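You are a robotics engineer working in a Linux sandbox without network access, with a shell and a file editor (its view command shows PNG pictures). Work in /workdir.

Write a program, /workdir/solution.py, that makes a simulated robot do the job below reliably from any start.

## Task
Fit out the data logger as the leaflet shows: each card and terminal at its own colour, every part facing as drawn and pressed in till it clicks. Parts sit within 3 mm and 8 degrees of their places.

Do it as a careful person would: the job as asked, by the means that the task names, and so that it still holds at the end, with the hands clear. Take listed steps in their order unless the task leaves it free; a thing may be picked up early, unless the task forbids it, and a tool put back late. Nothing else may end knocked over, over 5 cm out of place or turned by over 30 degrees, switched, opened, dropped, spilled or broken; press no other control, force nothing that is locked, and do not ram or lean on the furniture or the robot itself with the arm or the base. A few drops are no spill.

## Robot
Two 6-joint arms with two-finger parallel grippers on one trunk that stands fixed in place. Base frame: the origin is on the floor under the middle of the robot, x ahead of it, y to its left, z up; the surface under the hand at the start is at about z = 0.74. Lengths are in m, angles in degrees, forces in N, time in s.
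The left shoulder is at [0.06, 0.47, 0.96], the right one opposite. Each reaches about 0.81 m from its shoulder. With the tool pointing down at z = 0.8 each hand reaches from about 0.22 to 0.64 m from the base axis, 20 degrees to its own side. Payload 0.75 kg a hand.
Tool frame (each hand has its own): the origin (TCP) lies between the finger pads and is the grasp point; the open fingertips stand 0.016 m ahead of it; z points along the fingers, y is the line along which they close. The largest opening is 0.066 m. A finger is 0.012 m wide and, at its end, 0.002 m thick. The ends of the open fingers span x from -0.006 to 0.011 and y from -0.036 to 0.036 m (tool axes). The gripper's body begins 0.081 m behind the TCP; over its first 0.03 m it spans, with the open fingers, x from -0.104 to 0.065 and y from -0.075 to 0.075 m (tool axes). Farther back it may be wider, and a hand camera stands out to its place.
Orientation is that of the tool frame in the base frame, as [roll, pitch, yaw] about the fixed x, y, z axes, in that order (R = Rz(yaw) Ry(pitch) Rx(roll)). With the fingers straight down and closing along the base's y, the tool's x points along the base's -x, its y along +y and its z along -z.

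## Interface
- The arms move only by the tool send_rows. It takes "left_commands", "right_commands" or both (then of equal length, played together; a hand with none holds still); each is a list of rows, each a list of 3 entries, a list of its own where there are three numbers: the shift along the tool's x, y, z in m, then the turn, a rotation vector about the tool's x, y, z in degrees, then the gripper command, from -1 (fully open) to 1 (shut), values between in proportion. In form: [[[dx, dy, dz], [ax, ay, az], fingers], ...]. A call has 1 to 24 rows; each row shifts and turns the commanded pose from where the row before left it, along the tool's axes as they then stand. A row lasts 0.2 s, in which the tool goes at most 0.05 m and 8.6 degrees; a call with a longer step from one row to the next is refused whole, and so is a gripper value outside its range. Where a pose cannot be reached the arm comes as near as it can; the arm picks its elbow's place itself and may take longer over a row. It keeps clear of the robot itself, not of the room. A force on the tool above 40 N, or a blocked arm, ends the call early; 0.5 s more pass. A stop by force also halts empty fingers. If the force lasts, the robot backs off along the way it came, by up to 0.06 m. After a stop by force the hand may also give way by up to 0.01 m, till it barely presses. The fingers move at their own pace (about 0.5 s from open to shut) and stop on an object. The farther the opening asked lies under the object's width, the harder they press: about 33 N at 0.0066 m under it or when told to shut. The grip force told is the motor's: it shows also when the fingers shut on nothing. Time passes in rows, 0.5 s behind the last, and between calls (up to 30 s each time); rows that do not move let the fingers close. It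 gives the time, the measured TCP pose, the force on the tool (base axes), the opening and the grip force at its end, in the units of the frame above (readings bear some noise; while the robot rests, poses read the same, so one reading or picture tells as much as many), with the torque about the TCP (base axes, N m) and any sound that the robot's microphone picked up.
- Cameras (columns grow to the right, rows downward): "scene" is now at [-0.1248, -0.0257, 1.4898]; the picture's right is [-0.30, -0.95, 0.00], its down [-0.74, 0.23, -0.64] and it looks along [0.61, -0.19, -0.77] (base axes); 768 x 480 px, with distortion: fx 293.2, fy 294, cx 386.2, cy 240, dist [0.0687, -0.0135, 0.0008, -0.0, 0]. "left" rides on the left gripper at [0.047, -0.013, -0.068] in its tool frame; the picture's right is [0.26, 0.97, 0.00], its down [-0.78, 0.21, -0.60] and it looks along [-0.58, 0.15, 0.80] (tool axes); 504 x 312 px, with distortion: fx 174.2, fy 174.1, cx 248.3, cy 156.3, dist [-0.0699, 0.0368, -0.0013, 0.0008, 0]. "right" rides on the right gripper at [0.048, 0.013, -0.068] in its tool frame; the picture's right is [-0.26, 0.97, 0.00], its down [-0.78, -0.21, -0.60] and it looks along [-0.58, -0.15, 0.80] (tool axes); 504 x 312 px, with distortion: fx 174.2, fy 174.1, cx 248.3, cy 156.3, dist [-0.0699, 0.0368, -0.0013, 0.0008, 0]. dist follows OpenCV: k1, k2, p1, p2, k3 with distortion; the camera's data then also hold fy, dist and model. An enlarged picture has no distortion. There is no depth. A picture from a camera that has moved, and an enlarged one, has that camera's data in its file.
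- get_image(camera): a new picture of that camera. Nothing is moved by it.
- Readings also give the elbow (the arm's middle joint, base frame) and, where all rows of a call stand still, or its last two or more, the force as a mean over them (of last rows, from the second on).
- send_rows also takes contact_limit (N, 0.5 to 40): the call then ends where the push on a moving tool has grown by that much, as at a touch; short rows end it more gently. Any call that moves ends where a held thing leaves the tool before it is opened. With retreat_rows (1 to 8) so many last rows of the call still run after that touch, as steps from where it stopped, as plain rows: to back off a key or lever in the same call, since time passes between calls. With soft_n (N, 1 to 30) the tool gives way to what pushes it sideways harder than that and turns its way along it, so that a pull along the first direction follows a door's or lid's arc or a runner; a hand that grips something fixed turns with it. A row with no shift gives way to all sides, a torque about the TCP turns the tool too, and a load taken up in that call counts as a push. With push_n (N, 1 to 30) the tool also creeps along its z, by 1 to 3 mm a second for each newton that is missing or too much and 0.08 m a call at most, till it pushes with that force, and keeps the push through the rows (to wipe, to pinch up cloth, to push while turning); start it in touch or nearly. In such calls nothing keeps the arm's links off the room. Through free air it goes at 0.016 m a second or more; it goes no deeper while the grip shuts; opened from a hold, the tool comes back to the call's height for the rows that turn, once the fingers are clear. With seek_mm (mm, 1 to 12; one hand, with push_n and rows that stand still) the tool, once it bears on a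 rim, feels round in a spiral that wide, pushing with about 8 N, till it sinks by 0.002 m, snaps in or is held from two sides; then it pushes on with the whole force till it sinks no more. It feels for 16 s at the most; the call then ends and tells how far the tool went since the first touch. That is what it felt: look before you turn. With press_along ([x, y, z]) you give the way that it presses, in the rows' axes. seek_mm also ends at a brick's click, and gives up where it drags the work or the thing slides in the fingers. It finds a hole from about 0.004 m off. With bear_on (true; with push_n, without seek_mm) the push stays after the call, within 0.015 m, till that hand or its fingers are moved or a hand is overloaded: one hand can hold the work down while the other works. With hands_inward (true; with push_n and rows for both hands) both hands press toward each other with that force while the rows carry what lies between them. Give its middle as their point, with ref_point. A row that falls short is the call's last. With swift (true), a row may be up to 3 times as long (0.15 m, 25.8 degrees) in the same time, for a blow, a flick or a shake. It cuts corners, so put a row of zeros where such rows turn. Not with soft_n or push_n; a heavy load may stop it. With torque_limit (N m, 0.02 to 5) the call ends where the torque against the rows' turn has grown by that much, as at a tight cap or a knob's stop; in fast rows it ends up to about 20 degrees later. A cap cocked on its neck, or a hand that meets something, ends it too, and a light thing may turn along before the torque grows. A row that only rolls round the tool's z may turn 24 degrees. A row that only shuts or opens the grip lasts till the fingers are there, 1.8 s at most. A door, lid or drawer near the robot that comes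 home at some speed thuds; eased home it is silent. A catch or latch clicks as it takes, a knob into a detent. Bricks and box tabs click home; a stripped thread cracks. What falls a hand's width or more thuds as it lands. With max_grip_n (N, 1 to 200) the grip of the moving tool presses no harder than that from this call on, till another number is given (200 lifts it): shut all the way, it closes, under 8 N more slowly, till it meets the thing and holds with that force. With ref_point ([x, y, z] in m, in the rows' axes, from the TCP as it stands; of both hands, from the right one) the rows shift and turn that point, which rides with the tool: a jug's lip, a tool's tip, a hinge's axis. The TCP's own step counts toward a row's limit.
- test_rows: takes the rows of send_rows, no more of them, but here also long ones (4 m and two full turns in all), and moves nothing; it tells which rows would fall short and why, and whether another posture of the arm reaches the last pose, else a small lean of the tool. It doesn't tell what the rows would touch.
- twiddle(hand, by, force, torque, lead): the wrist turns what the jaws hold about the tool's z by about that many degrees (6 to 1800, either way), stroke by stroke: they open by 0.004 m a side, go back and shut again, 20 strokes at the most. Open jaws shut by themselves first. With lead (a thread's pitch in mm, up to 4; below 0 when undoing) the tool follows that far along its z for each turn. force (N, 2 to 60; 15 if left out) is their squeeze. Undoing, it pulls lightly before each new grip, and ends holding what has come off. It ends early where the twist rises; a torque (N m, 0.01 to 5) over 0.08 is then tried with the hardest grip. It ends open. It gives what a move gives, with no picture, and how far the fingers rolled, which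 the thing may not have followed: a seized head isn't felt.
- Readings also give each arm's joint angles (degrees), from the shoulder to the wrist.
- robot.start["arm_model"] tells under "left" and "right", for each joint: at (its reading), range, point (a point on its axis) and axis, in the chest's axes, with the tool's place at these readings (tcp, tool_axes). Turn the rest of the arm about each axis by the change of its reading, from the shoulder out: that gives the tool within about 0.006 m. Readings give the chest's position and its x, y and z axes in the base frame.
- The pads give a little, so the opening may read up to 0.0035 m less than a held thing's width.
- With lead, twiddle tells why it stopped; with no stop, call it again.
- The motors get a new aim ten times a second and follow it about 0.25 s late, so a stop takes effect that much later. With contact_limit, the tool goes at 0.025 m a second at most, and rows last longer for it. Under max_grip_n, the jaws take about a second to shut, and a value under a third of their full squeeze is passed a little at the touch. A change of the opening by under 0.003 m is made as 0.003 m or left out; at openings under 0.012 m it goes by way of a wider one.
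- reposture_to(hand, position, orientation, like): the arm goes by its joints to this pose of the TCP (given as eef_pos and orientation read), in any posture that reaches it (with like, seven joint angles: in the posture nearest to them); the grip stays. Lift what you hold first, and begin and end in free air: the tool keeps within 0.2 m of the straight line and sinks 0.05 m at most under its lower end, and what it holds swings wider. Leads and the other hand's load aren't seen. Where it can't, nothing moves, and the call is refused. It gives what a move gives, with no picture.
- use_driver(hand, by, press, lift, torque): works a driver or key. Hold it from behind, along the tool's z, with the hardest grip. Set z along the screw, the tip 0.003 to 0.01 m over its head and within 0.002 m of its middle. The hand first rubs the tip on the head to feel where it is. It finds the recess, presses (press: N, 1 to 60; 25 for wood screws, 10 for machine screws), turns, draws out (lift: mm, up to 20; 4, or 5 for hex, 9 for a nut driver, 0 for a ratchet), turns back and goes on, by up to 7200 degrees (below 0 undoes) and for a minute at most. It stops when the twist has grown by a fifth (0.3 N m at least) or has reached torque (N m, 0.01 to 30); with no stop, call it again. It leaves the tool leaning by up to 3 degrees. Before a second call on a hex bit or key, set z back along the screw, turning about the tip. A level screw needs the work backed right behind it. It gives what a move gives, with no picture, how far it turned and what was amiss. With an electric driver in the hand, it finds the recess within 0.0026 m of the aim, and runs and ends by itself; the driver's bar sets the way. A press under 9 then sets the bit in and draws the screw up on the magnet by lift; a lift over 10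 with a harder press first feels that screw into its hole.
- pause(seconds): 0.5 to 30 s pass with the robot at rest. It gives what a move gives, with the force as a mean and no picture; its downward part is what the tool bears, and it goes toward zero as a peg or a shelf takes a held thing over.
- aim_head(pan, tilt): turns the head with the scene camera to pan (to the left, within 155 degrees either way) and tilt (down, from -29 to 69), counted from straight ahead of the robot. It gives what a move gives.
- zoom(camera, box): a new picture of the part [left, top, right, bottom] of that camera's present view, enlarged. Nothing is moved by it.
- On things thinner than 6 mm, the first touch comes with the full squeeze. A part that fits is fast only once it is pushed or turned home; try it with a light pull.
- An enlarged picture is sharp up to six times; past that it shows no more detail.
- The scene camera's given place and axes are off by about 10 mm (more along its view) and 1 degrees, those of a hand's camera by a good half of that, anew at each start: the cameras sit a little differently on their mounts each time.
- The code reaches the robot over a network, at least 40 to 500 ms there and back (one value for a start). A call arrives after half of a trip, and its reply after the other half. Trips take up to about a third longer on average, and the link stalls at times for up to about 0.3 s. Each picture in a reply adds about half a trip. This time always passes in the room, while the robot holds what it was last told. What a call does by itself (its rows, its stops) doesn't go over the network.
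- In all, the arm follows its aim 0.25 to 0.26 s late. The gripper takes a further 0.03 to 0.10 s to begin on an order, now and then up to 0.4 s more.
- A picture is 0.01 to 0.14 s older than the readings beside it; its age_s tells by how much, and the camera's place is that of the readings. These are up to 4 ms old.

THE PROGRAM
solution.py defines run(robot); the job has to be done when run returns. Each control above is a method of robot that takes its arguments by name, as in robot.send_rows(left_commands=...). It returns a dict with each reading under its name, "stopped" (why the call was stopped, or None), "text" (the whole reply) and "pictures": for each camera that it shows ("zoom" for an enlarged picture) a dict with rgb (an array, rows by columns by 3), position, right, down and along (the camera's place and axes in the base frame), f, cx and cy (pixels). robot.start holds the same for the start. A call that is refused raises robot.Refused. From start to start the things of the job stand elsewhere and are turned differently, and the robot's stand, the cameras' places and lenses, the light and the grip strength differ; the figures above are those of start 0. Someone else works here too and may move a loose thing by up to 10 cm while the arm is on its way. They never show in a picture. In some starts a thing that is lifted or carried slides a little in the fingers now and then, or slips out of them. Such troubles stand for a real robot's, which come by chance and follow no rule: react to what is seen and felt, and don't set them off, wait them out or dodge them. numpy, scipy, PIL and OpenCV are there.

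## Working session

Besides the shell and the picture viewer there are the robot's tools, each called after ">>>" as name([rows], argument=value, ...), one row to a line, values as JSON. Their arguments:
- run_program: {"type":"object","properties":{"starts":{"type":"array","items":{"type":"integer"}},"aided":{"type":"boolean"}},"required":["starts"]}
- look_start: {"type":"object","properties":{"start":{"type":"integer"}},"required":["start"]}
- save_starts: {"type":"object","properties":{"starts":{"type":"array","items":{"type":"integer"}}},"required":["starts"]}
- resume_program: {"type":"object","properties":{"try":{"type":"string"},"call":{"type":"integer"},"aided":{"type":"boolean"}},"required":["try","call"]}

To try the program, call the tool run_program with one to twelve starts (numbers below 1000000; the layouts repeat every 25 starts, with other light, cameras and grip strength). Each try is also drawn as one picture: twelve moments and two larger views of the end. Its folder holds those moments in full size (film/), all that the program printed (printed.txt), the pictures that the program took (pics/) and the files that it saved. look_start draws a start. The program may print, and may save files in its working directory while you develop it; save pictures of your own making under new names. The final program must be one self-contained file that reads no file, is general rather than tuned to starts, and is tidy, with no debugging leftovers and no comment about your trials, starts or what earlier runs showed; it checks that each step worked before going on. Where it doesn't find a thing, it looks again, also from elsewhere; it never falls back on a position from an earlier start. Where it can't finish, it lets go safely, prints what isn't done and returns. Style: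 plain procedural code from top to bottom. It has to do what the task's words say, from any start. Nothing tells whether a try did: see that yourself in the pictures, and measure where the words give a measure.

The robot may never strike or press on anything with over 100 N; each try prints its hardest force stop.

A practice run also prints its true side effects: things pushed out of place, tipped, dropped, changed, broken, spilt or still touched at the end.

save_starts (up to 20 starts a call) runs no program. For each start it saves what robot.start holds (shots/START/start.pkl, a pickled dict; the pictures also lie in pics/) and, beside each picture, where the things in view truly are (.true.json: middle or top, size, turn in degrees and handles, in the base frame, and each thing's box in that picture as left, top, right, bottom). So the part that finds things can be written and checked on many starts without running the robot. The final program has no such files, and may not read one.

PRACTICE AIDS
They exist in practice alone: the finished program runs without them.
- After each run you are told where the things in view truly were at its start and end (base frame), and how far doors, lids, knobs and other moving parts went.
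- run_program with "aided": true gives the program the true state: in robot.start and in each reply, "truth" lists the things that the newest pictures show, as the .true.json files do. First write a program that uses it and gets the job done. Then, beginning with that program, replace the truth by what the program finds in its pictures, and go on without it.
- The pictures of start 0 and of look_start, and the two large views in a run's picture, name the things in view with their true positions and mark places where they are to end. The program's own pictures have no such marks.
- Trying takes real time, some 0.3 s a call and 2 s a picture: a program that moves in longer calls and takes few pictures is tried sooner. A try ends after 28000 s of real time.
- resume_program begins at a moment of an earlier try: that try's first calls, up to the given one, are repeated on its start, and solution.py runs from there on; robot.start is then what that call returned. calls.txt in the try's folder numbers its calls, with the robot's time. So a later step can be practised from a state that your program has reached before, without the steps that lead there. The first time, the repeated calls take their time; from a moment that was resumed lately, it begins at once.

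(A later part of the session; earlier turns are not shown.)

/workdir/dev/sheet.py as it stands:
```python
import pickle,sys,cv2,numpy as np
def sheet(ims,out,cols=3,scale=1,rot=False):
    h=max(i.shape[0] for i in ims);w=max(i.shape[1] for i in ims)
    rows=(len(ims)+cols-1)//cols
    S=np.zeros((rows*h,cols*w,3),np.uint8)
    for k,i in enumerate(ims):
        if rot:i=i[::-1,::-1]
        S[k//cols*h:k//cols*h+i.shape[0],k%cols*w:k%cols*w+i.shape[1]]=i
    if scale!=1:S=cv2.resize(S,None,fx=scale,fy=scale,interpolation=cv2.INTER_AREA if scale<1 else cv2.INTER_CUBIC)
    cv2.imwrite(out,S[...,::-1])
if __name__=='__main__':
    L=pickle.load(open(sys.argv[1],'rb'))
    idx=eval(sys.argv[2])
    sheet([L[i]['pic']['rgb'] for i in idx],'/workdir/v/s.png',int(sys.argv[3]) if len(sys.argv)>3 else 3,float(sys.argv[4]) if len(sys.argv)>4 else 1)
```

```bash
cd /workdir; awk '/== two way terminal/{c++} c==1' runs/053_start73/printed.txt | cut -c1-200 | head -90; ls runs/053_start73; cat src/e_seek.py
```

```text
== two way terminal
-- call 739 cpu 116
 [235] [236]  scores two way terminal [0.76]
    twins [ 25.8  -3.1   0.  -13.9]
  found two way terminal 0.76 [ 464.2 -223.9  754.5] [ 27. -88.  26.] False 25.8
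  plan two way terminal 9.8 3.5 (0, 10) [330. -60. 740.]
    right tips [ 0.  0. 14.] closing [0. 1. 0.] along [ 0.57  0.38 -0.73] [ 0.    0.74 -0.67] x up -0.68
  hidden [0. 0. 0.] [False False False]
  travel right [  28.   23.  127.  138.   17. -138.] lift [0. 0. 0. 0.] short 0.0
 [239]  bearings right [ 1.3  2.2  0.8  0.1 -0.2  0.1] 0.53 prior [3.8 3.1 3.6 0.9 0.7 0.8]
 [240] [241] [242] [243] [244]  seen [-0.4  1.1 -0.1 -1.4  1.  -0.9] [0.65 0.69 0.46 0.41 0.53] 0.74
    twins [ 35.1 -29.    0.  -28.4]
 [245]    sink [ 2.  16.2] [ 0.7 -1.9 16.2] [ 1.3 -1.8 -0.2] [-3.2 -2.4  1.5] [ 0.2 -0.2 -0.8 -1.2 -0.4  1.1]
    sink [0.5 6.4] [-0.1 -0.5  6.4] [ 0.5 -0.8  0.1] [-3.  -2.   2.4] [ 0.2 -0.3 -0.7 -0.  -0.3  0.1]
    sink [0.3 0.5] [-0.2  0.1  0.5] [ 0.1 -0.3 -0. ] [-3.7 -1.6  2.1] [ 0.1 -0.3 -0.7 -0.7 -0.1  0.6]
    sink [ 0.5 12.9] [ 0.5 -0.2 12.9] [-0.1 -0.2 -0. ] [-2.7 -0.5  2.2] [-0.1 -0.2 -0.7 -1.3  0.1  1.2]
    sink [1.4 9.1] [-0.8  1.1  9.1] [0.  0.5 0.3] [-3.3 -1.6  3.5] [-0.1 -0.2 -0.5  0.8  0.3 -0.8]
    sink [1.4 4.5] [-1.   0.9  4.5] [-0.1  0.6  0.3] [-2.9 -0.8  3.3] [-0.3 -0.2 -0.6  0.2  0.3 -0.4]
    sink [0.3 1.6] [0.3 0.1 1.6] [0.  0.6 0.3] [-3.1 -2.   2.7] [-0.2 -0.2 -0.4  0.8  0.6 -0.9]
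    sink [0.8 0.6] [0.8 0.1 0.6] [0.  0.4 0.2] [-1.5 -1.4  2.1] [-0.2 -0.2 -0.4  0.   0.6 -0.2]
  at grip [0.8 0.1 0.6] [0.  0.4 0.2]
  gripped 14.1 of 15.0
  glid 30 [ 2.5  0.7 33.3] [ 0.2 -0.4 -0.1] 124.0
 [246] [247]  held [-0.7  0.3  0.   1.2 -2.6 -0.9] 0.53
 [248] [249]  held [-0.6  0.3 -0.1  1.9 -2.6 -1.2] 0.56
 [250] [251]  held [-0.6  0.3 -0.1  1.8 -2.6 -1.2] 0.56
  travel right [ 46.  33. 119. 111.  34.  33.] lift [-5.  0. -5.  0.] short 0.0
  refused right [  29.   19.  124.  126.   13. -125.] [ 37.  23. 122. 119.  24. -47.] it found no way there; nothing moved
 [252]  held [ 0.1  0.  -0.1  0.   0.1  0.1] 0.62
 [253]  held [ 0.2  0.1 -0.3 -0.   0.2 -0. ] 0.61
  misfit [ 3.  31.7] [ 0.4 -0.4 -0. ]
    sink [ 1.1 10.8] [ 1.1 -0.  10.8] [-0.  -0.1 -0.3] [0.7 0.8 1.8] [ 0.1 -0.2 -0.1 -0.2  0.3  0.1]
    sink [1.3 2.4] [ 0.2 -1.2  2.5] [-0.2 -0.1 -0.4] [-0.2 -0.6  2.2] [ 0.2 -0.2 -0.1  0.3  0.3 -0.3]
    sink [1.5 0.6] [-0.2 -1.4  0.6] [-0.3 -0.1 -0.4] [-0.5 -0.3  1.9] [ 0.2 -0.2 -0.1  0.9  0.6 -0.8]
    sink [0.8 1. ] [0.8 0.  1.1] [ 0.1 -0.4 -0.6] [0.2 0.3 1.7] [ 0.1 -0.1 -0.   0.4  0.7 -0.5]
    sink [ 1.5 -0.2] [-1.4  0.6 -0.1] [ 0.4 -0.2 -0.3] [-0.7 -1.4  1.9] [-0.  -0.3 -0.1  0.2  0.3 -0.3]
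    sink [ 1.5 -0.7] [-1.4  0.5 -0.6] [ 0.4 -0.3 -0.2] [-0.6  0.   2.6] [-0.1 -0.4 -0.1  0.3  0.1 -0.2]
    sink [ 0.9 -0.7] [-0.9  0.2 -0.6] [ 0.4 -0.4 -0.1] [-0.9 -0.8  2.2] [-0.  -0.4 -0.1  0.5 -0.  -0.2]
    sink [ 1.  24.1] [ 0.8  0.6 24.2] [ 0.5 -0.7 -0.6] [ 1.3 -0.3  2.1] [ 0.1 -0.3 -0.   0.3  0.  -0. ]
    sink [ 1.2 22.2] [ 1.1 -0.2 22.3] [ 0.5 -0.8 -0.8] [0.3 1.1 2.7] [ 0.1 -0.1 -0.2 -0.2  0.1  0.5]
    sink [ 1.6 18.1] [ 0.8 -1.2 18.2] [ 0.3 -0.5 -1. ] [-1.8  0.1  0.7] [ 0.2 -0.3 -0.1 -0.   0.2  0.2]
    sink [ 1.4 15.9] [-0.5 -1.1 16. ] [ 0.2 -0.4 -1.1] [-0.4 -0.2  3.7] [ 0.2 -0.1 -0.2  0.6  0.5 -0.7]
    sink [ 2.1 15.9] [ 1.9 -0.  16. ] [ 0.6 -0.6 -1.7] [-2.8 -3.8 13.2] [ 0.3  0.1 -0.1  0.5  0.5 -1.1]
  down [2.1 1.9] [-2.8 -3.8 13.2]
  glid 35 [ 1.3  1.4 37.9] [ 0.3 -0.5  0.1] 120.0
  travel right [ -0. -22. 118.  -0.  84.  -2.] lift [-11.   8.   0.   0.] short 0.0
-- call 783 cpu 122
 [254] [255]  scores two way terminal [0.37]
  scores two way terminal [0.35 0.27 0.19 0.41]
  scores two way terminal [0.27 0.22 0.28 0.43 0.2  0.14]
    twins [0.  0.  0.5 1.9]
  found two way terminal 0.48 [495.6  52.2 782.3] [ 37. -15. -78.] False 1.4
  travel left [ 42.  44.  61.   1.  75. -17.] lift [0. 0. 0. 0.] short 0.0
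 [295]  bearings left [-1.4 -0.4 -0.4 -0.1 -0.2  0.2] 0.52 prior [3.9 3.8 4.5 1.  1.2 0.9]
  chassis alone [-0.1 -0.1  0.5  0.2 -0.   0. ]
 [296] [297] [298] [299] [300]  seen [ 7.9  2.5  3.9 -0.9  2.3  8.9] [0.19 0.28 0.27 0.24 0.3 ] 0.12
  travel left [ -5. -24. 120.   1.  84.  -3.] lift [0. 0. 0. 0.] short 0.0
-- call 796 cpu 134
 [301] [302]  scores two way terminal [0.44]
  scores two way terminal [0.29 0.38 0.35]
  scores two way terminal [0.15 0.28 0.13 0.4  0.22 0.13]
    twins [ 3.9 -0.7  0.   0. ]
  found two way terminal 0.44 [495.8  52.1 782.1] [ 37. -15. -78.] False 3.9
  travel left [44. 44. 62.  1. 74.  0.] lift [0. 0. 0. 0.] short 0.0
 [341]  bearings left [ 0.3 -0.  -1.  -0.1  0.1  0. ] 0.49 prior [3.7 3.7 4.3 0.9 0.9 0.9]
  chassis alone [ 0.3 -0.1 -0.8 -0.1 -0.2 -0.1]
 [342] [343] [344] [345] [346]  seen [ 7.   7.2  1.5 -6.1  3.1 -4.4] [0.23 0.31 0.27 0.31 0.31] 0.31
  travel left [ -5. -24. 121.   1.  83.  -4.] lift [0. 0. 0. 0.] short 0.0
-- call 809 cpu 146
 [347] [348]  scores two way terminal [0.39]
  scores two way terminal [0.36 0.36 0.28]
  scores two way terminal [0.27 0.4  0.21 0.21 0.25 0.29]
  travel right [36. 35. 57. -0. 87.  4.] lift [0. 0. 0. 0.] short 0.0
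 [386]  bearings right [ 1.9 -2.1  0.3 -0.3  0.5 -0.1] 0.61 prior [3.7 4.3 4.2 1.  1.1 1. ]
  chassis alone [-0.7  0.9  0.8 -0.3 -0.2 -0. ]
  travel right [  0. -22. 117.  -1.  85.  -1.] lift [0. 0. 0. 0.] short 0.0
  travel left [35. 34. 59.  1. 87.  6.] lift [0. 0. 0. 0.] short 0.0
 [387]  bearings left [ 1.1  1.4  1.8 -0.2  0.5 -0.2] 0.56 prior [3.5 3.6 4.2 0.9 0.9 0.9]
 [388]  scores two way terminal [0.   0.14 0.18 0.11 0.08 0.04]
  scores two way terminal [0.05 0.15 0.17 0.07 0.09 0.26 0.08]
  travel left [ -5. -24. 120.   1.  84.  -4.] lift [0. 0. 0. 0.] short 0.0
  travel right [49. 30. 66. -1. 84.  3.] lift [0. 0. 0. 0.] short 0.0
 [415]  bearings right [-0.8  0.1  1.   0.1  0.1 -0.1] 0.55 prior [3.8 3.6 4.  0.9 0.9 0.8]
  chassis alone [-0.3  0.6 -0.6 -0.3 -0.2  0.1]
 [416]  scores two way terminal [0.19 0.27 0.24 0.2  0.23 0.25]
  scores two way terminal [0.22 0.19 0.26 0.16 0.23 0.18 0.21]
  travel right [  0. -22. 117.  -1.  85.  -1.] lift [0. 0. 0. 0.] short 0.0
  travel right [ 26.  -0. 110.  -1.  71.  -6.] lift [0. 0. 0. 0.] short 0.0
  travel right [  0. -22. 117.  -1.  85.  -1.] lift [0. 0. 0. 0.] short 0.0
  travel left [ 24.  -1. 112.   1.  70.  -5.] lift [0. 0. 0. 0.] short 0.0
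calls.txt
film
film.png
log.pkl
pics
printed.txt
solution.py
# ---------------------------------------------------------------- finding loose parts

def likeness(view, part):
    """For each pixel of the view, how well it has the part's colour."""
    tint = np.array(TINTS[part['name']])
    off = norm(tint_of(view['rgb']) - GREYS[view['camera']] - tint, axis=2) / (0.08 + 0.14 * norm(tint))
    return np.exp(-0.5 * off ** 2).astype(np.float32)


def inner_pixels(part, T, view, outline):
    """Pixels on the part's coloured body that lie well off its edges. The retainer's sides mirror the table."""
    corners = part['shapes'][0]['corners']
    points = RANDOM.uniform(corners.min(0) + 0.5, corners.max(0) - 0.5, (80, 3))
    if part is RETAINER:
        upright = np.abs(T[2, :3]).argmax()
        points[:, upright] = corners[(corners @ T[2, :3]).argmax(), upright]
    uv = project(view, apply(T, points))
    return uv[np.argsort(-norm(uv[:, None] - outline, axis=2).min(1))[:16]]


def explained(view, part):
    """Where a wide view shows the edges of known things, or something large that stands beside the jig."""
    chassis = WORLD['chassis']
    odd = (norm(tint_of(view['rgb']) - GREYS[view['camera']] - TINTS['table'], axis=2) > 0.2).astype(np.uint8)
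    jig = project(view, apply(chassis, FIXTURE[0]['corners'])).clip(-9999, 9999)
    cv2.fillConvexPoly(odd, cv2.convexHull(jig.astype(np.int32)), 0)
    mask = cv2.dilate(cv2.morphologyEx(cv2.medianBlur(odd, 9), cv2.MORPH_OPEN, np.ones((45, 45))), np.ones((5, 5)))
    shapes = moved(standing_shapes(part) + PRINT, chassis) + loose_shapes(part)
    columns, rows = edge_points(shapes, np.eye(4), dict(view, cover=[]), 2)[1].round().astype(int).T
    mask[rows, columns] = 1
    return cv2.dilate(mask, np.ones((5, 5)))


def value_at(view, image, points):
    """What the image, which matches the view, holds at each of the points; 0 outside it."""
    uv = project(view, points)
    seen = inside(view, uv, 10)
    columns, rows = (uv * seen[:, None]).astype(int).T
    return image[rows, columns] * seen


def tinted(view, part, points):
    """Which of the points the view shows near something of the part's colour."""
    return value_at(view, cv2.dilate(cv2.blur(likeness(view, part), (5, 5)), np.ones((21, 21))), points) > 0.4


def scan(part, view, lies):
    """Poses in which a wide view might show the part lying about in one of these ways, each with its merit."""
    flow = flow_of(tone_of(cv2.medianBlur(view['rgb'], 5)), 0.8 * view['grain'])
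    like = likeness(view, part) * (1 - norm(flow, axis=2))
    if norm(TINTS[part['name']]) < 0.2:
        flow *= 1 - explained(view, part)[..., None]
    flow = cv2.GaussianBlur(flow, (0, 0), 1.0)
    x, y = np.mgrid[-305:235:2, -430:400:2].reshape(2, -1)
    places = apply(WORLD['chassis'], np.c_[x, y, np.where((np.abs(x) < 68) & (np.abs(y) < 100), BOARD, -JIG / 2)])
    busy = value_at(view, cv2.blur(norm(flow, axis=2), (31, 31)), places + [0, 0, 8])
    places = places[tinted(view, part, places + [0, 0, 8]) & (busy > 0.08)]
    cells = places // [100 if view['camera'] == 'scene' else 40]
    gap = max(3, np.ptp(part['corners'], axis=0).max() / 18)
    found = []
    for cell in np.unique(cells, axis=0):
        here = places[(cells == cell).all(1)]
        moves = (project(view, here) - project(view, here.mean(0)))[:, None]
        for T in shift(*here.mean(0)) @ lies:
            _, uv, normal = edge_points(part['rough'], T, dict(view, cover=[]), gap)
            if len(uv) > 10:
                merit = (sample(flow, moves + uv) * doubled(normal)).sum(2).mean(1)
                merit *= sample(like, moves + inner_pixels(part, T, view, uv)).mean(1)
                found.append((merit.max(), shift(*here[merit.argmax()] - here.mean(0)) @ T))
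    return found


def middle_of(part, T=None):
    return apply(part['T'] if T is None else T, part['middle'])


def turned(part, T, turn):
    """The pose T turned about the part's middle, along the part's own axes."""
    return T @ shift(*part['middle']) @ turn @ shift(*-part['middle'])


def apart(A, B):
    """The angle between two poses."""
    return norm(turn_of(A @ inv(B)), axis=-1)


def rested(part, T, eye):
    """The pose T moved along the line of sight to where the part rests on what is under it."""
    ground = cv2.erode(np.minimum(height_map(part, []), TABLE + JIG + BOARD), np.ones((3, 3)))
    points = apply(T, np.r_[part['corners'], (part['corners'] + part['middle']) / 2])
    steps = np.arange(25, -25, -0.5)[:, None] * unit(middle_of(part, T) - eye)
    gaps = np.sort(above(ground, points + steps[:, None]), axis=1)[:, :3].mean(1)
    return shift(*steps[np.argmax(gaps > 0)]) @ T if gaps.max() > 0 else T


def weigh_twins(part, T, view):
    """Adds what the view says of the part's look-alike poses at T to its votes, and gives the likeliest of them."""
    if len(part['twins']) == 1:
        return T
    poses = T @ part['twins']
    part['votes'] += [(P, evidence(part['holes'], P, view)) for P in poses]
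    tally = np.array([sum(value for voted, value in part['votes'] if apart(voted, P) < 35) for P in poses])
    first, second = np.argsort(-tally, kind='stable')[:2]
    part.update(margin=tally[first] - tally[second], rival=poses[second])
    print('    twins', tally.round(1))  #D
    return poses[first]


def confirm(part, T, view):
    """How sure it is, by its edges and its colour, that a close view shows the part near T; and its pose there."""
    turn, middle = min(7, 250 / np.ptp(part['corners'], axis=0).max()), middle_of(part, T)
    level = locate(part['rough'], T, [view], doubt([3, 3, 3, 0.7, 0.7, turn]), middle, 1500)['T']
    tilted = locate(part['rough'], level, [view], doubt([2, 2, 2, 8, 8, turn]), middle, 2500)['T']
    score, T = max((agreement(part['rough'], level, view), level),
                   (agreement(part['rough'], tilted, view) - 0.04, tilted), key=first_of)
    if score <= 0:
        return 0.0, T
    if len(part['twins']) > 1 and score > 0.3:
        twin = max(T @ part['twins'], key=lambda P: evidence(part['holes'], P, view))
        twin = locate(part['shapes'], twin, [view], doubt([1, 1, 1, 3, 3, 3]), middle, 500)['T']
        score, T = max((score, T), (agreement(part['shapes'], twin, view), twin), key=first_of)
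    outline = edge_points(part['rough'], T, dict(view, cover=[]), 3)[1]
    like = sample(likeness(view, part), inner_pixels(part, T, view, outline)[None]).mean()
    return score * min(0.3 + 2 * like, 1), T


def seat_of(part, T):
    """The home or card place in which the part at T stands, fully or part way, if any."""
    places = WORLD['chassis'] @ np.array(part['homes'] + list(CARD_PLACES) * (part['name'] in SLOTS))
    offsets = (T - places)[:, :3, 3]
    near = (norm(offsets[:, :2], axis=1) < 7) & (offsets[:, 2] > -6) & (offsets[:, 2] < part['depth'] + 5)
    near &= apart(places, T) < 14
    return places[near.argmax()] if near.any() else None


def candidates(part, views, lies):
    """The few different poses that the wide views suggest most. Those near the part's last place count for more."""
    found = [pair for view in views for pair in scan(part, view, lies)]
    if part['T'] is not None:
        last = middle_of(part)
        found = [(merit * (1 + np.exp(-(norm(middle_of(part, T) - last) / 40) ** 2)), T) for merit, T in found]
    found, chosen = sorted(found, key=first_of, reverse=True), []
    for merit, T in found[:400]:
        close = [U for U in chosen if norm(middle_of(part, T) - middle_of(part, U)) < 20]
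        if len(chosen) < 14 and merit > 0.4 * found[0][0] and len(close) < 6 \
                and all(apart(T @ part['twins'], U).min() > 25 for U in close):
            chosen.append(T)
    return chosen


def best_of(robot, camera, part, guesses):
    """Looks closely at each guess. Gives the best score, with its pose and its view."""
    views, results = [], [(0.0, None, None)]
    for T in guesses:
        middle = middle_of(part, T)
        view = next((view for point, view in views if norm(point - middle) < (60 if camera == 'scene' else 20)), None)
        if view is None:
            if max(results, key=first_of)[0] > 0.62:
                continue
            view = part_view(robot, camera, part, T)
            views.append((middle, view))
        results.append((*confirm(part, T, view), view))
    if len(results) > 1: print('  scores', part['name'], np.round([r[0] for r in results[1:]], 2))  #D
    return max(results, key=first_of)


def wide_views(robot):
    return [scene_view(robot, apply(WORLD['chassis'], (-65, y, 0)), 900 / LENSES['scene']['f']) for y in (-190, 170)]


def find(robot, part, views=None):
    """Finds the part: where it was last known, else in a card's place, else lying flat, else lying anyhow.

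    It looks with the camera of the wide views, if such are given. Tells whether it found the part."""
    camera, size = views[0]['camera'] if views else 'scene', np.ptp(part['corners'], axis=0).max()
    best = best_of(robot, camera, part, [] if part['T'] is None else [part['T']])
    for stage, enough in enumerate((0.52, 0.52, 0.56 * (norm(TINTS[part['name']]) > 0.2))):
        if best[0] >= enough or best[0] > 0.45 and seat_of(part, best[1]) is not None:
            break
        views = views or wide_views(robot)
        if stage == 0:
            places = WORLD['chassis'] @ CARD_PLACES[:8 * (part['name'] in SLOTS)]
            guesses = [T for view in views for T in places[tinted(view, part, apply(places, (-20, 0, 68)))]]
        elif stage == 1:
            period = 180 if len(part['twins']) > 1 or len(part['homes']) > 1 else 360
            turns = spin(2, np.arange(0, period, min(12, 400 / size)))
            guesses = candidates(part, views, np.concatenate([turns @ rest for rest in part['rests']]))
        else:
            lies = [spin(2, RANDOM.uniform(0, 360)) @ resting(part['shapes'], part['middle'], up)
                    for up in RANDOM.normal(size=(1000, 3))]
            guesses = candidates(part, views, np.array(lies))
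        score, T, view = best_of(robot, camera, part, guesses)
        rolls = [90, 60, -60, 30, -30, 15, -15] if part is RETAINER and score < 0.6 else [90]  # it may lean on an edge
        for turn in (spin(2, 180), *spin(1, rolls)):
            if score > 0.3 and stage > 0:
                score, T = max((score, T), confirm(part, turned(part, T, turn), view), key=first_of)
        if score > best[0] + 0.03:
            best, part['votes'] = (score, T, view), []
    score, T, view = best
    if score < 0.4:
        part.update(T=None, lodged=False, votes=[])
        return False
    T = weigh_twins(part, T, view)
    part['lodged'] = seat_of(part, T) is not None
    part['T'] = T if part['lodged'] else rested(part, T, view['T'][:3, 3])
    print('  found', part['name'], round(score, 2), middle_of(part).round(1), turn_of(part['T']).round(), part['lodged'], round(part['margin'], 1))  #D
    return True


def see_loose(robot, hand, part):
    """Where the hand's camera shows the part, by that arm's reckoning; None if it isn't about where it was."""
    middle = middle_of(part)
    take_bearings(robot, hand, middle, part)
    view = part_view(robot, hand, part, part['T'])
    turn = min(4, 200 / np.ptp(part['corners'], axis=0).max())
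    spread = doubt([2, 2, 2, 3, 3, turn]) + np.pad(tool_doubt(hand)[1][:3, :3], (0, 3))
    results = [locate(part['shapes'], part['T'], [view], spread, middle, 6000)]
    if len(part['twins']) > 1 and not part['lodged'] and (part['margin'] < 6 or results[0]['merit'] < 0.65):
        rolls = turned(part, part['T'], np.array([np.eye(4), spin(0, 90), spin(1, 90), spin(2, 90)]))
        results += [locate(part['rough'], T, [view], spread, middle, 6000) for T in rolls]
    found = results[np.argmax([r['merit'] - 0.04 * (k > 1) for k, r in enumerate(results)])]
    print('  seen', found['x'].round(1), np.round([r['merit'] for r in results], 2), round(agreement(part['rough'], found['T'], view), 2))  #D
    if found['merit'] < 0.42 or agreement(part['rough'], found['T'], view) < 0.25:
        return None
    T = weigh_twins(part, found['T'], view)
    if len(part['twins']) > 1:
        T = locate(part['shapes'], T, [view], doubt([2, 2, 2, 2, 2, 2]), middle_of(part, T), 1500)['T']
    part['T'] = shift(*middle - middle_of(part, T)) @ T
    return T
```

```bash
cd /workdir; cat src/g_job.py
```

```text
# ---------------------------------------------------------------- the job

def wake(robot):
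    """Clears the view, gauges the cameras and the arms, and finds everything. Tells whether that worked."""
    note_reply(robot.start)
    LENSES.update(robot.start['pictures'])
    for hand, arm in ARMS.items():
        arm['mount'] = inv(arm['read']) @ camera_pose(robot.start['pictures'][hand])
    for hand in SIDE:
        find_mount(robot, hand)
    if not find_chassis(robot):
        return False
    views = wide_views(robot)
    for part in sorted(PARTS, key=lambda part: -norm(TINTS[part['name']])):
        find(robot, part, views)
    for hand, s in SIDE.items():
        for y in (100, 160, 40):
            travel(robot, hand, shift(500, y * s, 940) @ leaning(-20 * s, 45, 180))
            if take_bearings(robot, hand, apply(WORLD['chassis'], (0, 50 * s, 20))):
                break
        else:
            return False
        park(robot, hand)
    return True


def search(robot, part, closely):
    """Looks for the part with the scene camera; if that fails or is not trusted, also from the hands."""
    track_chassis(robot)
    if find(robot, part) and not closely:
        return True
    seen = part['T']
    spots = [(60, -100, 0), (60, 100, 0), (-60, 0, 0), (-60, -260, 0), (-60, 260, 0), (-220, -120, 0), (-220, 120, 0)]
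    for point in ([] if seen is None else [middle_of(part)]) + list(apply(WORLD['chassis'], spots)):
        hand = vantage(robot, point, [(0, 0, 1)], 3.0)
        if hand is not None:
            take_bearings(robot, hand, point, part)
            found = find(robot, part, [hand_view(robot, hand, point, 1.7)])
            park(robot, hand)
            if found:
                return True
    part['T'] = seen
    return seen is not None


def inspect(robot, part):
    """Looks at the part from other sides till it is plain which way it faces. Tells whether it is still there."""
    for _ in range(4):
        if part['margin'] > 6:
            break
        best, rival = part['T'], part['rival']
        same_top = best[:3, 2] @ rival[:3, 2] > 0.7
        hand = vantage(robot, middle_of(part), [-T[:3, 0] if same_top else T[:3, 2] for T in (best, rival)])
        if hand is None:
            break
        seen = see_loose(robot, hand, part)
        park(robot, hand)
        if seen is None:
            return False
    return True


def holding(hand):
    arm = ARMS[hand]
    return arm['held'] is not None and arm['width'] > arm['held_width'] - 3


def clearest_opening(hand, part, tool, opening):
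    """The opening with which the fingers hide least of the part from their camera; the given one if that will do."""
    eye, points = apply(tool, ARMS[hand]['mount'][:3, 3]), apply(part['T'], part['corners'])
    widths = np.array([opening, 66, 0])
    hiding = np.array([hidden(points, eye, moved(finger_shapes(width), tool)).mean() for width in widths])
    cramped = room(height_maps(), hand, joints_for(hand, np.array([tool] * 3)), widths)[0] < 8
    print('  hidden', hiding, cramped)  #D
    return widths[(hiding + [0, 0.25, 0.25] + cramped * [0, 1, 1]).argmin()]


def pick(robot, hand, part, grip, skew):
    """Takes the part and lifts it clear. Tells whether that worked."""
    arm, G, width = ARMS[hand], part['grips'][grip], part['widths'][grip]
    planned, opening = part['T'], width + spare_for(skew) + 1
    over = shift(z=40) @ skewed(planned @ G, skew)
    set_fingers(robot, hand, clearest_opening(hand, part, over, opening))
    if not travel(robot, hand, over):
        return False
    T = see_loose(robot, hand, part)
    if T is None or apart(T, planned) > 12:
        return False
    tool = skewed(T @ G, skew)
    if joints_for(hand, shift(z=16) @ tool)[2] < 29:
        return False
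    set_fingers(robot, hand, opening)
    sink(robot, hand, shift(z=16) @ tool, [TIP], 9)
    left = sink(robot, hand, tool, [TIP], 4)
    if abs(skew[1]) > 10:
        set_fingers(robot, hand, width + (opening - width) / 2)
        left = sink(robot, hand, shift(z=-2.5) @ tool, [TIP], 2) - 2.5
    print('  at grip', (apply(tool_now(hand), TIP) - apply(tool, TIP)).round(1), turn_of(tool_now(hand) @ inv(tool)).round(1))  #D
    if left > 4 or not -4 < set_fingers(robot, hand, 0) - width < 2 + norm(skew) / 5:
        print('  width', arm['width'])  #D
        set_fingers(robot, hand, opening)
        glide(robot, hand, 40)
        return False
    print('  gripped', round(arm['width'], 1), 'of', width)  #D
    miss = inv(tool_now(hand)) @ tool
    hold = shift(*apply(miss, TIP) * [1, 0, 1]) @ spin(1, turn_of(miss)[1]) @ shift(*-TIP) @ inv(G)
    arm.update(held=part, held_width=min(arm['width'], width), hold=hold)
    if part['lodged'] and not slide(robot, hand, part['depth'] + 3, 12, PADS, 0.7):
        seat = seat_of(part, planned)  # a part that is fast in its home has clicked, even if unheard
        WORLD['clicks'] += is_home(part, seat) and planned[2, 3] < seat[2, 3] + 2.5
        return False
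    glide(robot, hand, 15 if part['lodged'] else 30)
    part.update(T=None, lodged=False)
    if holding(hand):
        see_held(robot, hand)
    return holding(hand)


def aim_for(hand, place, height=0.0):
    """The tool's pose that puts the held part that high over the place; and the part's foot, in the tool's frame."""
    hold, corners = ARMS[hand]['hold'], ARMS[hand]['held']['corners']
    heights = apply(place, corners)[:, 2]
    return shift(z=height) @ place @ inv(hold), apply(hold, corners[heights < heights.min() + 6])


def check_hold(robot, hand, place):
    """Looks at the held part and its place. Gives how far aside of it the part's foot is, and its corners' heights."""
    take_bearings(robot, hand, place[:3, 3], ARMS[hand]['held'])
    see_held(robot, hand)
    T, foot = aim_for(hand, place)
    print('  misfit', np.round(gap_to(hand, T, foot), 1), turn_of(tool_now(hand) @ ARMS[hand]['hold'] @ inv(place)).round(1))  #D
    return gap_to(hand, T, foot)[0], (apply(tool_now(hand), foot) - apply(T, foot))[:, 2]


def set_down(robot, hand, place):
    """Stands the held part on the table. Tells whether it bears on it."""
    check_hold(robot, hand, place)
    sink(robot, hand, *aim_for(hand, place, 12), 8)
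    left = sink(robot, hand, *aim_for(hand, place, -14), 2.5)
    print('  down', np.round(gap_to(hand, *aim_for(hand, place)), 1), ARMS[hand]['force'])  #D
    relax(robot, hand)
    return left < 26


def slant_to(part, T, point):
    """How far aside a push from the point must go for each mm down, to aim at the part's catch and set it upright."""
    way = apply(T, part['catch']) - point
    tilt = T[:2, 2] * np.sign(T[2, 2])
    return np.clip(way[:2] / -way[2] - 6 * tilt, -0.6, 0.6) * (part['name'] in SLOTS)


def withdraw(robot, hand, place, rim):
    """Draws the held part up out of the place, whose rim is that high. Tells whether it came free."""
    relax(robot, hand)
    way = rim + 3 - gap_to(hand, *aim_for(hand, place))[1]
    if way > 1 and not slide(robot, hand, way, 12, PADS, 0.7):
        return False
    glide(robot, hand, 10)
    return True


def insert(robot, hand, place, home):
    """Leads the held part into the place, and presses it in if that is its home. Tells whether it stands in it.

    After landing on the rim it aims a little aside, first along the camera's sight, where that judges worst. A card
    is aimed a little to its handle's side, since a push on its far corner would swing it in the fingers. The
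    retainer's far end is wiggled over its pin."""
    arm, part = ARMS[hand], ARMS[hand]['held']
    rim, inner = (part['depth'], 0.6 * part['depth']) if home else (19, 3)
    clicks, presses, swings, wiggle = WORLD['clicks'], 0, 0, 1.5 * (part is RETAINER)
    sight = unit(tool_now(hand)[:3, :3] @ (TIP - arm['mount'][:3, 3]) * [1, 1, 0])
    asides = np.r_[[np.zeros(3)], apply(spin(2, [0, 180, 90, 270]), 1.2 * sight)]
    if part['name'] in SLOTS:
        asides = asides / 2 - 0.7 * place[:3, 0]
    for _ in range(16):
        blocked = bearing(hand)
        if blocked or gap_to(hand, *aim_for(hand, place))[1] < rim:
            relax(robot, hand)  # a click would not be heard while pictures are taken
        if not holding(hand) or WORLD['clicks'] > clicks:
            break
        off, heights = check_hold(robot, hand, place)
        clear, outside = 0 if blocked else heights.min() - rim, heights > inner + rim / 4
        if clear > 0 and joints_for(hand, aim_for(hand, place, rim)[0])[2] < 29:
            break
        if clear > 13 or clear > 5 and off > 4:
            sink(robot, hand, *aim_for(hand, place, rim + 9), 7)
        elif clear > 2:
            sink(robot, hand, *aim_for(hand, shift(*asides[0]) @ place, rim + 2), 2.5)
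            feel(robot, hand, *aim_for(hand, shift(*asides[0]) @ place, inner), wiggle)
        elif off > 3.5 + rim / 12 or (outside.all() if wiggle else outside.any()):
            asides, swings = np.roll(asides, -1, 0), 0
            if not withdraw(robot, hand, place, rim):
                return True
        elif outside.any() and swings < 2:
            swings += 1
            for _ in range(3):
                steer(robot, hand, *aim_for(hand, place, heights.min()), wiggle + swings / 2)
                trace('swing', hand, *aim_for(hand, place))  #D
        else:
            high = sink(robot, hand, *aim_for(hand, place @ spin(1, 0.5 * (part['name'] in SLOTS))), 2.5)
            print('  sunk to', np.round(gap_to(hand, *aim_for(hand, place)), 1), arm['force'])  #D
            pads = apply(tool_now(hand), PADS)
            if not home or WORLD['clicks'] > clicks:
                relax(robot, hand)
                return True
            slide(robot, hand, -high - 8, 22 + 4 * presses, PADS, 0.4, slant_to(part, place, pads))
            presses += 1 if norm((apply(place, part['catch']) - pads)[:2]) < 38 else 3
            if WORLD['clicks'] > clicks or presses > 2 or not slide(robot, hand, 9, 12, PADS, 0.7):
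                return True
    if WORLD['clicks'] == clicks and holding(hand):
        withdraw(robot, hand, place, rim)
    return WORLD['clicks'] > clicks


def put(robot, hand, place):
    """Takes the held part to the place, to stay there. Tells whether it rests there."""
    part = ARMS[hand]['held']
    seat = seat_of(part, place)
    if not holding(hand) or not travel(robot, hand, aim_for(hand, place, 28 + part['depth'] * (seat is not None))[0]):
        return False
    if seat is None:
        return set_down(robot, hand, place)
    return insert(robot, hand, seat, is_home(part, seat))


def lower(robot, hand):
    """Lowers the held part till it bears on whatever is under it."""
    sink(robot, hand, shift(z=-190) @ tool_now(hand), [TIP], 4)
    relax(robot, hand)


def let_go(robot, hand):
    """Opens the fingers a little and takes them up and off the part."""
    arm, part = ARMS[hand], ARMS[hand]['held']
    part.update(T=None, votes=[])
    if holding(hand):
        T = tool_now(hand) @ arm['hold']
        part.update(T=T, lodged=seat_of(part, T) is not None, votes=[(T, min(part['margin'], 8))])
    arm['held'] = None
    set_fingers(robot, hand, arm['width'] + 10)
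    glide(robot, hand, 35)


def move(robot, part, shunned, early=False):
    """Takes the part one move nearer to its home. Tells whether there is a way."""
    step = plan(part, shunned, early)
    if step is None:
        return False
    hand, grip, skew, place = step
    origin = part['T']
    if not pick(robot, hand, part, grip, skew):
        shunned.append((hand, grip))
    elif not put(robot, hand, place) and holding(hand):
        shunned.append((hand, grip))
        if not put(robot, hand, spare_place(hand, origin)):
            lower(robot, hand)
    if ARMS[hand]['held']:
        let_go(robot, hand)
    park(robot, hand)
    return True


def drag(robot, bar):
    """Drags the bar with a fingertip, if no grip reaches it where it lies. Tells whether it set about that."""
    step, planned = plan_drag(bar), bar['T']
    if step is None:
        return False
    point, way, after, hand, T, tip = step
    set_fingers(robot, hand, 50)
    seen = see_loose(robot, hand, bar) if travel(robot, hand, shift(*point + [0, 0, 30]) @ T) else None
    if seen is not None:
        T = shift(*apply(seen @ inv(planned), point)) @ T
        set_fingers(robot, hand, 0)
        sink(robot, hand, shift(z=4) @ T, [tip], 6)
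        sink(robot, hand, shift(z=-12) @ T, [tip], 2.5)
        tow(robot, hand, way)
        glide(robot, hand, 30)
        bar['T'] = after
    park(robot, hand)
    return True


def turn_over(robot, bar):
    """Stands the bar on one end and lays it down on its other face, while it swings in the fingers."""
    step = plan_turn(bar)
    if step is None:
        return
    hand, grip, poses = step
    arm = ARMS[hand]
    if pick(robot, hand, bar, grip, SKEWS[0]):
        if put(robot, hand, poses[0]):
            path, start = apply(poses @ bar['grips'][grip], TIP), tool_now(hand)
            for point in path[1:]:
                steer(robot, hand, shift(*point - path[0]) @ start, [TIP])
                trace('arc', hand, shift(*point - path[0]) @ start, [TIP])  #D
            arm['hold'] = inv(tool_now(hand)) @ poses[-1]
        if holding(hand):
            lower(robot, hand)
    if arm['held']:
        let_go(robot, hand)
    park(robot, hand)


def press_home(robot, part):
    """Presses on a part that stands in its home with the tips of the shut fingers."""
    clicks = WORLD['clicks']
    for point in apply(WORLD['chassis'] @ part['homes'][0], part['presses']):
        cost, hand, T, tip = fingertips_at(height_maps(), [point + [0, 0, 12]], 0)
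        T = shift(*point) @ T
        set_fingers(robot, hand, 0)
        if np.isfinite(cost) and travel(robot, hand, shift(z=part['depth'] + 20) @ T):
            take_bearings(robot, hand, point, part)
            sink(robot, hand, shift(z=10) @ T, [tip], 6)
            high = sink(robot, hand, shift(z=-3) @ T, [tip], 2.5)
            print('  touched', hand, (apply(tool_now(hand), tip) - point).round(1), T[:3, 2].round(2))  #D
            if WORLD['clicks'] == clicks:
                slide(robot, hand, -high - 4, 30, tip, 0.25, slant_to(part, part['T'], point))
            glide(robot, hand, 30)
        park(robot, hand)
        if WORLD['clicks'] > clicks:
            return


def is_home(part, seat):
    return seat is not None and norm(WORLD['chassis'] @ np.array(part['homes']) - seat, axis=(1, 2)).min() < 1


def at_home(part):
    """Whether the part stands in its home, fully or part way."""
    seat = None if part['T'] is None else seat_of(part, part['T'])
    return is_home(part, seat) and (part is not RETAINER or apart(seat, part['T']) < 2)


def upside_down(part):
    """Whether the part, which has not clicked, is the retainer and lies right down on its posts.

    Its two faces look alike, but it clicks only one way up."""
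    return part is RETAINER and at_home(part) and (middle_of(part) - middle_of(part, seat_of(part, part['T'])))[2] < 2.5


def fit_part(robot, part):
    """Takes the part home, by as many moves as that needs, and notes whether it has clicked in."""
    clicks, shunned, presses, misses = WORLD['clicks'], [], 0, 0
    for _ in range(10):
        checkpoint()  #D
        if not search(robot, part, misses > 1):
            return
        before = middle_of(part)
        if presses and upside_down(part):
            presses = 0
            turn_over(robot, part)
        elif at_home(part) and presses < 2:
            presses += 1
            press_home(robot, part)
        elif part is RETAINER and not part['lodged'] and drag(robot, part):
            presses = 0
        elif inspect(robot, part):
            presses = 0
            if not move(robot, part, shunned):
                if misses > 1:
                    return
                misses += 1
        if part['T'] is not None and is_home(part, seat_of(part, part['T'])) and WORLD['clicks'] > clicks:
            part.update(T=seat_of(part, part['T']), done=True)
            return
        misses = misses + 1 if part['T'] is not None and norm(middle_of(part) - before) < 3 and not presses else 0


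def behind_chassis(part):
    """Whether the part lies where the fitted cards would bar the way to it."""
    x, y, _ = (0, 0, 0) if part['T'] is None else apply(inv(WORLD['chassis']), middle_of(part))
    return x > 68 and abs(y) < 140 and not part['lodged']


def fit_all(robot):
    """Goes through the leaflet's steps in their order, and stops at one that it cannot finish."""
    ready = wake(robot)
    for part in PARTS * 3:
        if ready and behind_chassis(part) and search(robot, part, False) and behind_chassis(part):
            move(robot, part, [], early=True)
    for step in (PARTS[:4], PARTS[4:5], PARTS[5:6], PARTS[6:]):
        for part in step * 2:
            if ready and not part['done']:
                print('==', part['name'])  #D
                fit_part(robot, part)
        ready = all(part['done'] for part in step)


def run(robot):
    try:
        fit_all(robot)
    except robot.Refused as refusal:
        print('The robot refused a call:', refusal)
        for hand, arm in ARMS.items():
            arm['adrift'] = True
            if arm['held']:
                lower(robot, hand)
                let_go(robot, hand)
            glide(robot, hand, 60)
    for hand in SIDE:
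        set_fingers(robot, hand, 66)
    left = [part['name'] for part in PARTS if not part['done']]
    print('Not done: ' + ', '.join(left) if left else 'All parts have clicked into their places.')
```

```bash
cd /workdir/dev; cat show.py; python3 show.py 053:73 "[252,253,254,255,256,257]" 3
```

```text
import pickle,sys,glob,cv2,numpy as np
from sheet import sheet
def load(run):
    r,_,s=str(run).partition(':')
    d=pickle.load(open(sorted(glob.glob(f'/workdir/runs/{int(r):03d}_start{s or "*"}/log.pkl'))[0],'rb'))
    for v in d['VIEWS'].values():v['rgb']=cv2.imdecode(v['rgb'],1)
    return d
def tile(d,i,scale=1.0,first=False):
    l=d['LOG'][i];out=[]
    for v in l['views']:
        im=d['VIEWS'][v['id']]['rgb'];s=scale*504/im.shape[1]*1.3
        im=cv2.resize(im,None,fx=s,fy=s,interpolation=cv2.INTER_CUBIC)
        for key,col in(('uv0',(0,255,255)),('uv',(255,0,255)))[0 if first else 1:]:
            for u,w in (v[key]+.5)*s-.5:cv2.circle(im,(int(u*16),int(w*16)),10,col,-1,cv2.LINE_AA,4)
        cv2.putText(im,f"{i} {l['by']} {l['r']['score']:.2f}",(4,16),0,.5,(255,255,0),1,cv2.LINE_AA);out.append(im)
    return out
if __name__=='__main__':
    d=load(sys.argv[1]);idx=eval(sys.argv[2]);cols=int(sys.argv[3]) if len(sys.argv)>3 else 3
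    sheet(sum((tile(d,i,float(sys.argv[4]) if len(sys.argv)>4 else 1,len(sys.argv)>5) for i in idx),[]),'/workdir/v/s.png',cols)
```

View /workdir/v/s.png

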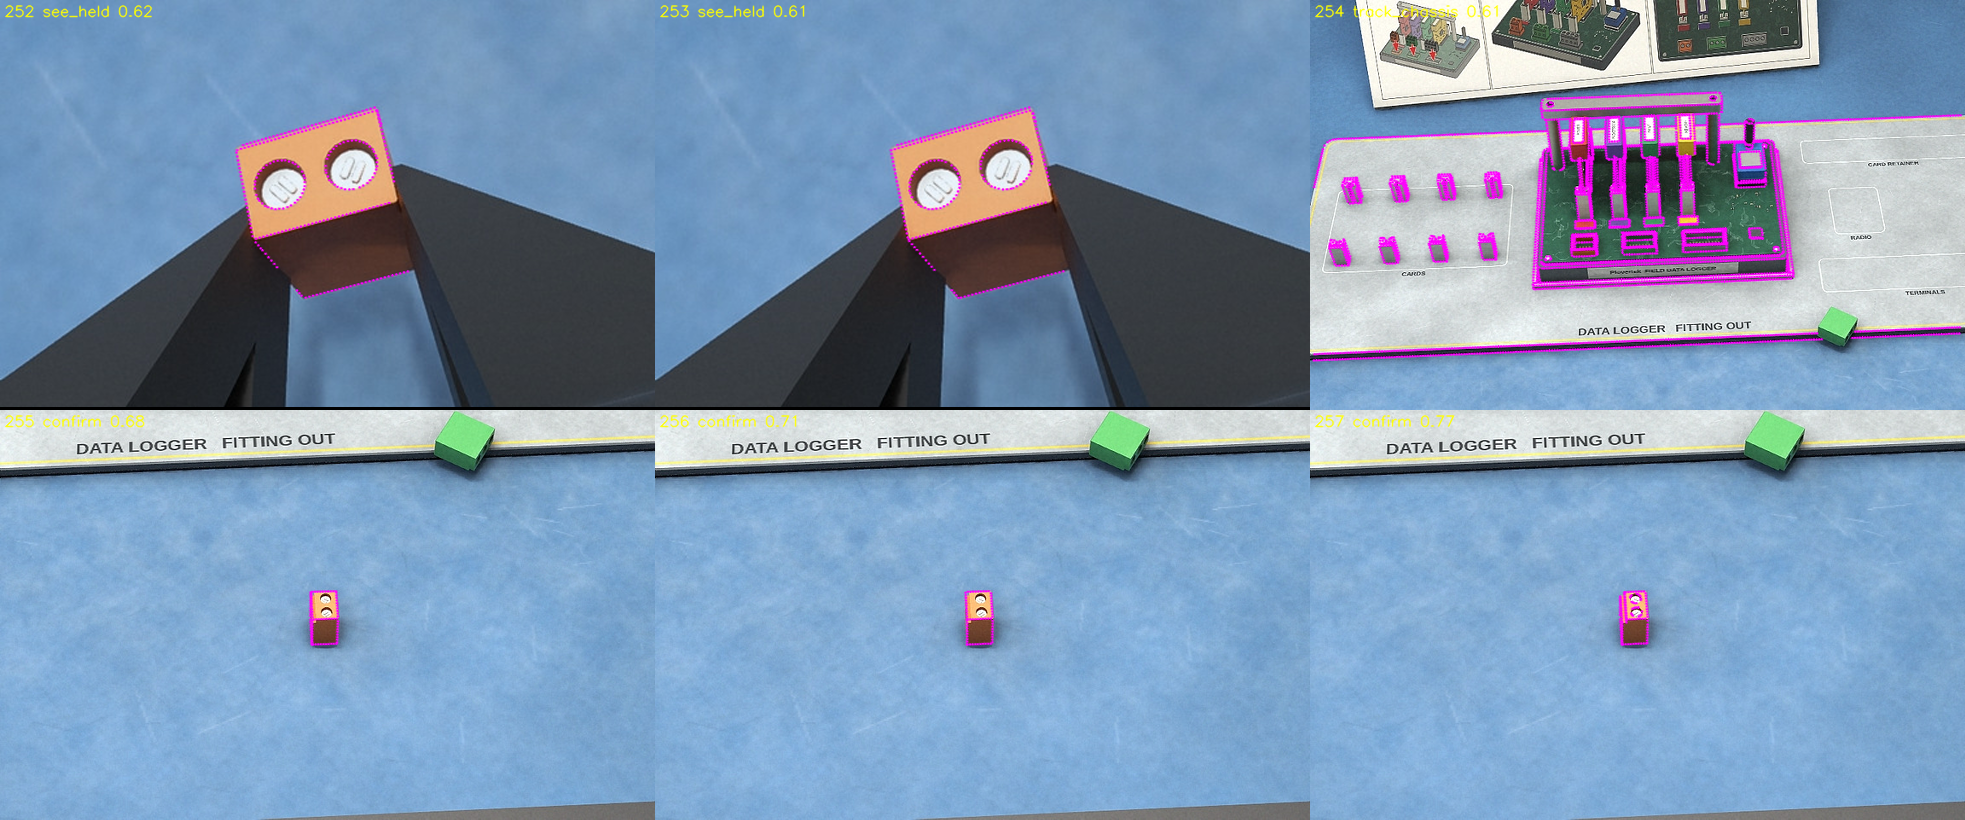

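```bash
cd /workdir; grep -n "def tint_of" -A12 src/c_vision.py; grep -n "TINTS\|GREYS" src/*.py | grep -v "^src/t\|^src/x"; cat dev/pl.py; cat dev/sb2.py
```

```text
12:def tint_of(rgb):
13-    tone = np.log(cv2.GaussianBlur(rgb, (0, 0), 1).astype(np.float32) + 8)
14-    return tone[..., [0, 2]] - tone[..., 1:2]
15-
16-
17-def flow_of(tone, grain):
18-    """The edges at each pixel as a vector at twice their angle, of length near 1 where they are clear."""
19-    dx, dy = cv2.Sobel(tone, cv2.CV_32F, 1, 0) / 4, cv2.Sobel(tone, cv2.CV_32F, 0, 1) / 4
20-    xx, xy, yy = (dx * dx).sum(2), (dx * dy).sum(2), (dy * dy).sum(2)
21-    return (np.dstack([xx - yy, 2 * xy]) / (xx + yy + grain ** 2)[..., None]).astype(np.float32)
22-
23-
24-def make_view(camera, picture, T, cover=()):
src/b_things.py:13:TINTS = {'table': (-0.27, 0.23), 'power card': (0.95, 0), 'processor card': (0.23, 0.65), 'input card': (-0.68, -0.38),
src/dbg.py:43:    MARKS[CALLS[0]] = pickle.dumps((ARMS, WORLD, GREYS, lenses, [{k: p[k] for k in ('T', 'lodged', 'done', 'votes', 'margin', 'rival') if k in p} for p in PARTS]))
src/dbg.py:52:        ARMS.update(arms); WORLD.update(world); GREYS.update(greys)
src/dbg.py:66:        pickle.dump(dict(JOINTS=JOINTS, LOG=LOG, VIEWS=VIEWS, MARKS=MARKS, EXTRA=globals().get('EXTRA'), WORLD=WORLD, GREYS=GREYS), open('log.pkl', 'wb'))
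src/e_see.py:4:GREYS = {}
src/e_see.py:66:        GREYS[view['camera']] = np.median(sample(tint_of(view['rgb']), uv[None, inside(view, uv)])[0], 0)
src/e_see.py:140:    if hand not in GREYS:
src/e_seek.py:5:    tint = np.array(TINTS[part['name']])
src/e_seek.py:6:    off = norm(tint_of(view['rgb']) - GREYS[view['camera']] - tint, axis=2) / (0.08 + 0.14 * norm(tint))
src/e_seek.py:24:    odd = (norm(tint_of(view['rgb']) - GREYS[view['camera']] - TINTS['table'], axis=2) > 0.2).astype(np.uint8)
src/e_seek.py:51:    if norm(TINTS[part['name']]) < 0.2:
src/e_seek.py:177:    for stage, enough in enumerate((0.52, 0.52, 0.56 * (norm(TINTS[part['name']]) > 0.2))):
src/g_job.py:14:    for part in sorted(PARTS, key=lambda part: -norm(TINTS[part['name']])):
import sys,pickle,time,numpy as np
sys.path.insert(0,'/workdir/dev');sys.path.insert(0,'/workdir')
from show import load
from solution import *
def restore(d,call):
    arms,world,greys,lenses,parts=pickle.loads(d['MARKS'][call])
    ARMS.update(arms);WORLD.update(world);GREYS.update(greys)
    for p,q in zip(PARTS,parts):p.update(q)
def options(part,n=8):
    maps=height_maps(part);t=time.time()
    C=np.array([grip_costs(part,maps,part['T'],spare_for(s),s) for s in SKEWS]);print('time',round(time.time()-t,1))
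    seen=set()
    for k in np.argsort(C.ravel())[:3000]:
        s,c=divmod(k,C.shape[1]);side,g=divmod(c,len(part['grips']));hand=list(SIDE)[side]
        if not np.isfinite(C[s,c]) or len(seen)>=n:break
        G=part['grips'][g];tool=skewed(part['T']@G,SKEWS[s]);key=(tuple(apply(G,TIP).round()),abs(SKEWS[s][0]),abs(SKEWS[s][1]),abs(SKEWS[s][2]))
        if key in seen:continue
        seen.add(key);q=joints_for(hand,tool)
        print('  ',round(C[s,c],1),hand,g,SKEWS[s],'tips',apply(inv(WORLD['chassis'])@tool,TIP).round(),'along',tool[:3,2].round(2),'closing',tool[:3,1].round(2),'xup',tool[2,0].round(2),'q',q.round(),'room',np.round(room(maps,hand,q[None],14+spare_for(SKEWS[s])),1).ravel())
if __name__=='__main__':
    R=PARTS[4]
    for run,call,i in (('031:20',438,217),('028:5',499,269)):
        d=load(run);restore(d,call);R['T']=d['LOG'][i]['r']['T'];print(run);options(R);plan(R,[])
        C=WORLD['chassis'];y=apply(inv(C),middle_of(R))[1]
        for x in (118.5,122,130):
            R['T']=C@shift(x,y,-8);print('flat at',x);options(R,3)
from pl import *
import solution as S
S.locate=S._locate
R=PARTS[4]
def PV(d,k,part):
    v=d['VIEWS'][k];view=S.make_view(v['camera'],v,v['T'])
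    others = moved(standing_shapes(part) + PRINT, WORLD['chassis']) + loose_shapes(part)
    _, uv, normal = edge_points(others, np.eye(4), view, 1.5)
    return dict(view, cover=view['cover'] + others[1:], known=cKDTree(np.c_[uv, 2 * doubled(normal)]))
def roll(T): 
    u=T[:3,2]*np.sign(T[2,2]);return np.degrees(np.arctan2(u[0],u[2])).round()
for run in ('050:70','050:95','050:120','050:145','050:80','050:155'):
    d=load(run);marks=sorted(d['MARKS']);txt=open(f'/workdir/runs/050_start{run[4:]}/printed.txt').read()
    call=int(txt.split('== card retainer\n-- call ')[1].split()[0]);restore(d,call);nxt=marks[marks.index(call)+1]
    want=np.array([640,-148,752] if int(run[4:])%25==20 else [665,-268,750])
    ls=[l for l in d['LOG'] if l['by']=='confirm' and l['part']=='card retainer' and call<=d['VIEWS'][l['views'][0]['id']]['call']<nxt and norm(middle_of(R,l['r']['T'])-want)<35]
    l=max(ls,key=lambda l:l['r']['score']);v=PV(d,l['views'][0]['id'],R)
    T0=l['r']['T'];t=time.time();out=[]
    for a in range(0,180,30):
        s,T=confirm(R,turned(R,T0,spin(1,a)),v);out.append(f'{s:.2f}@{roll(T):.0f}')
    print(run,roll(T0),out,round(time.time()-t,1))
```

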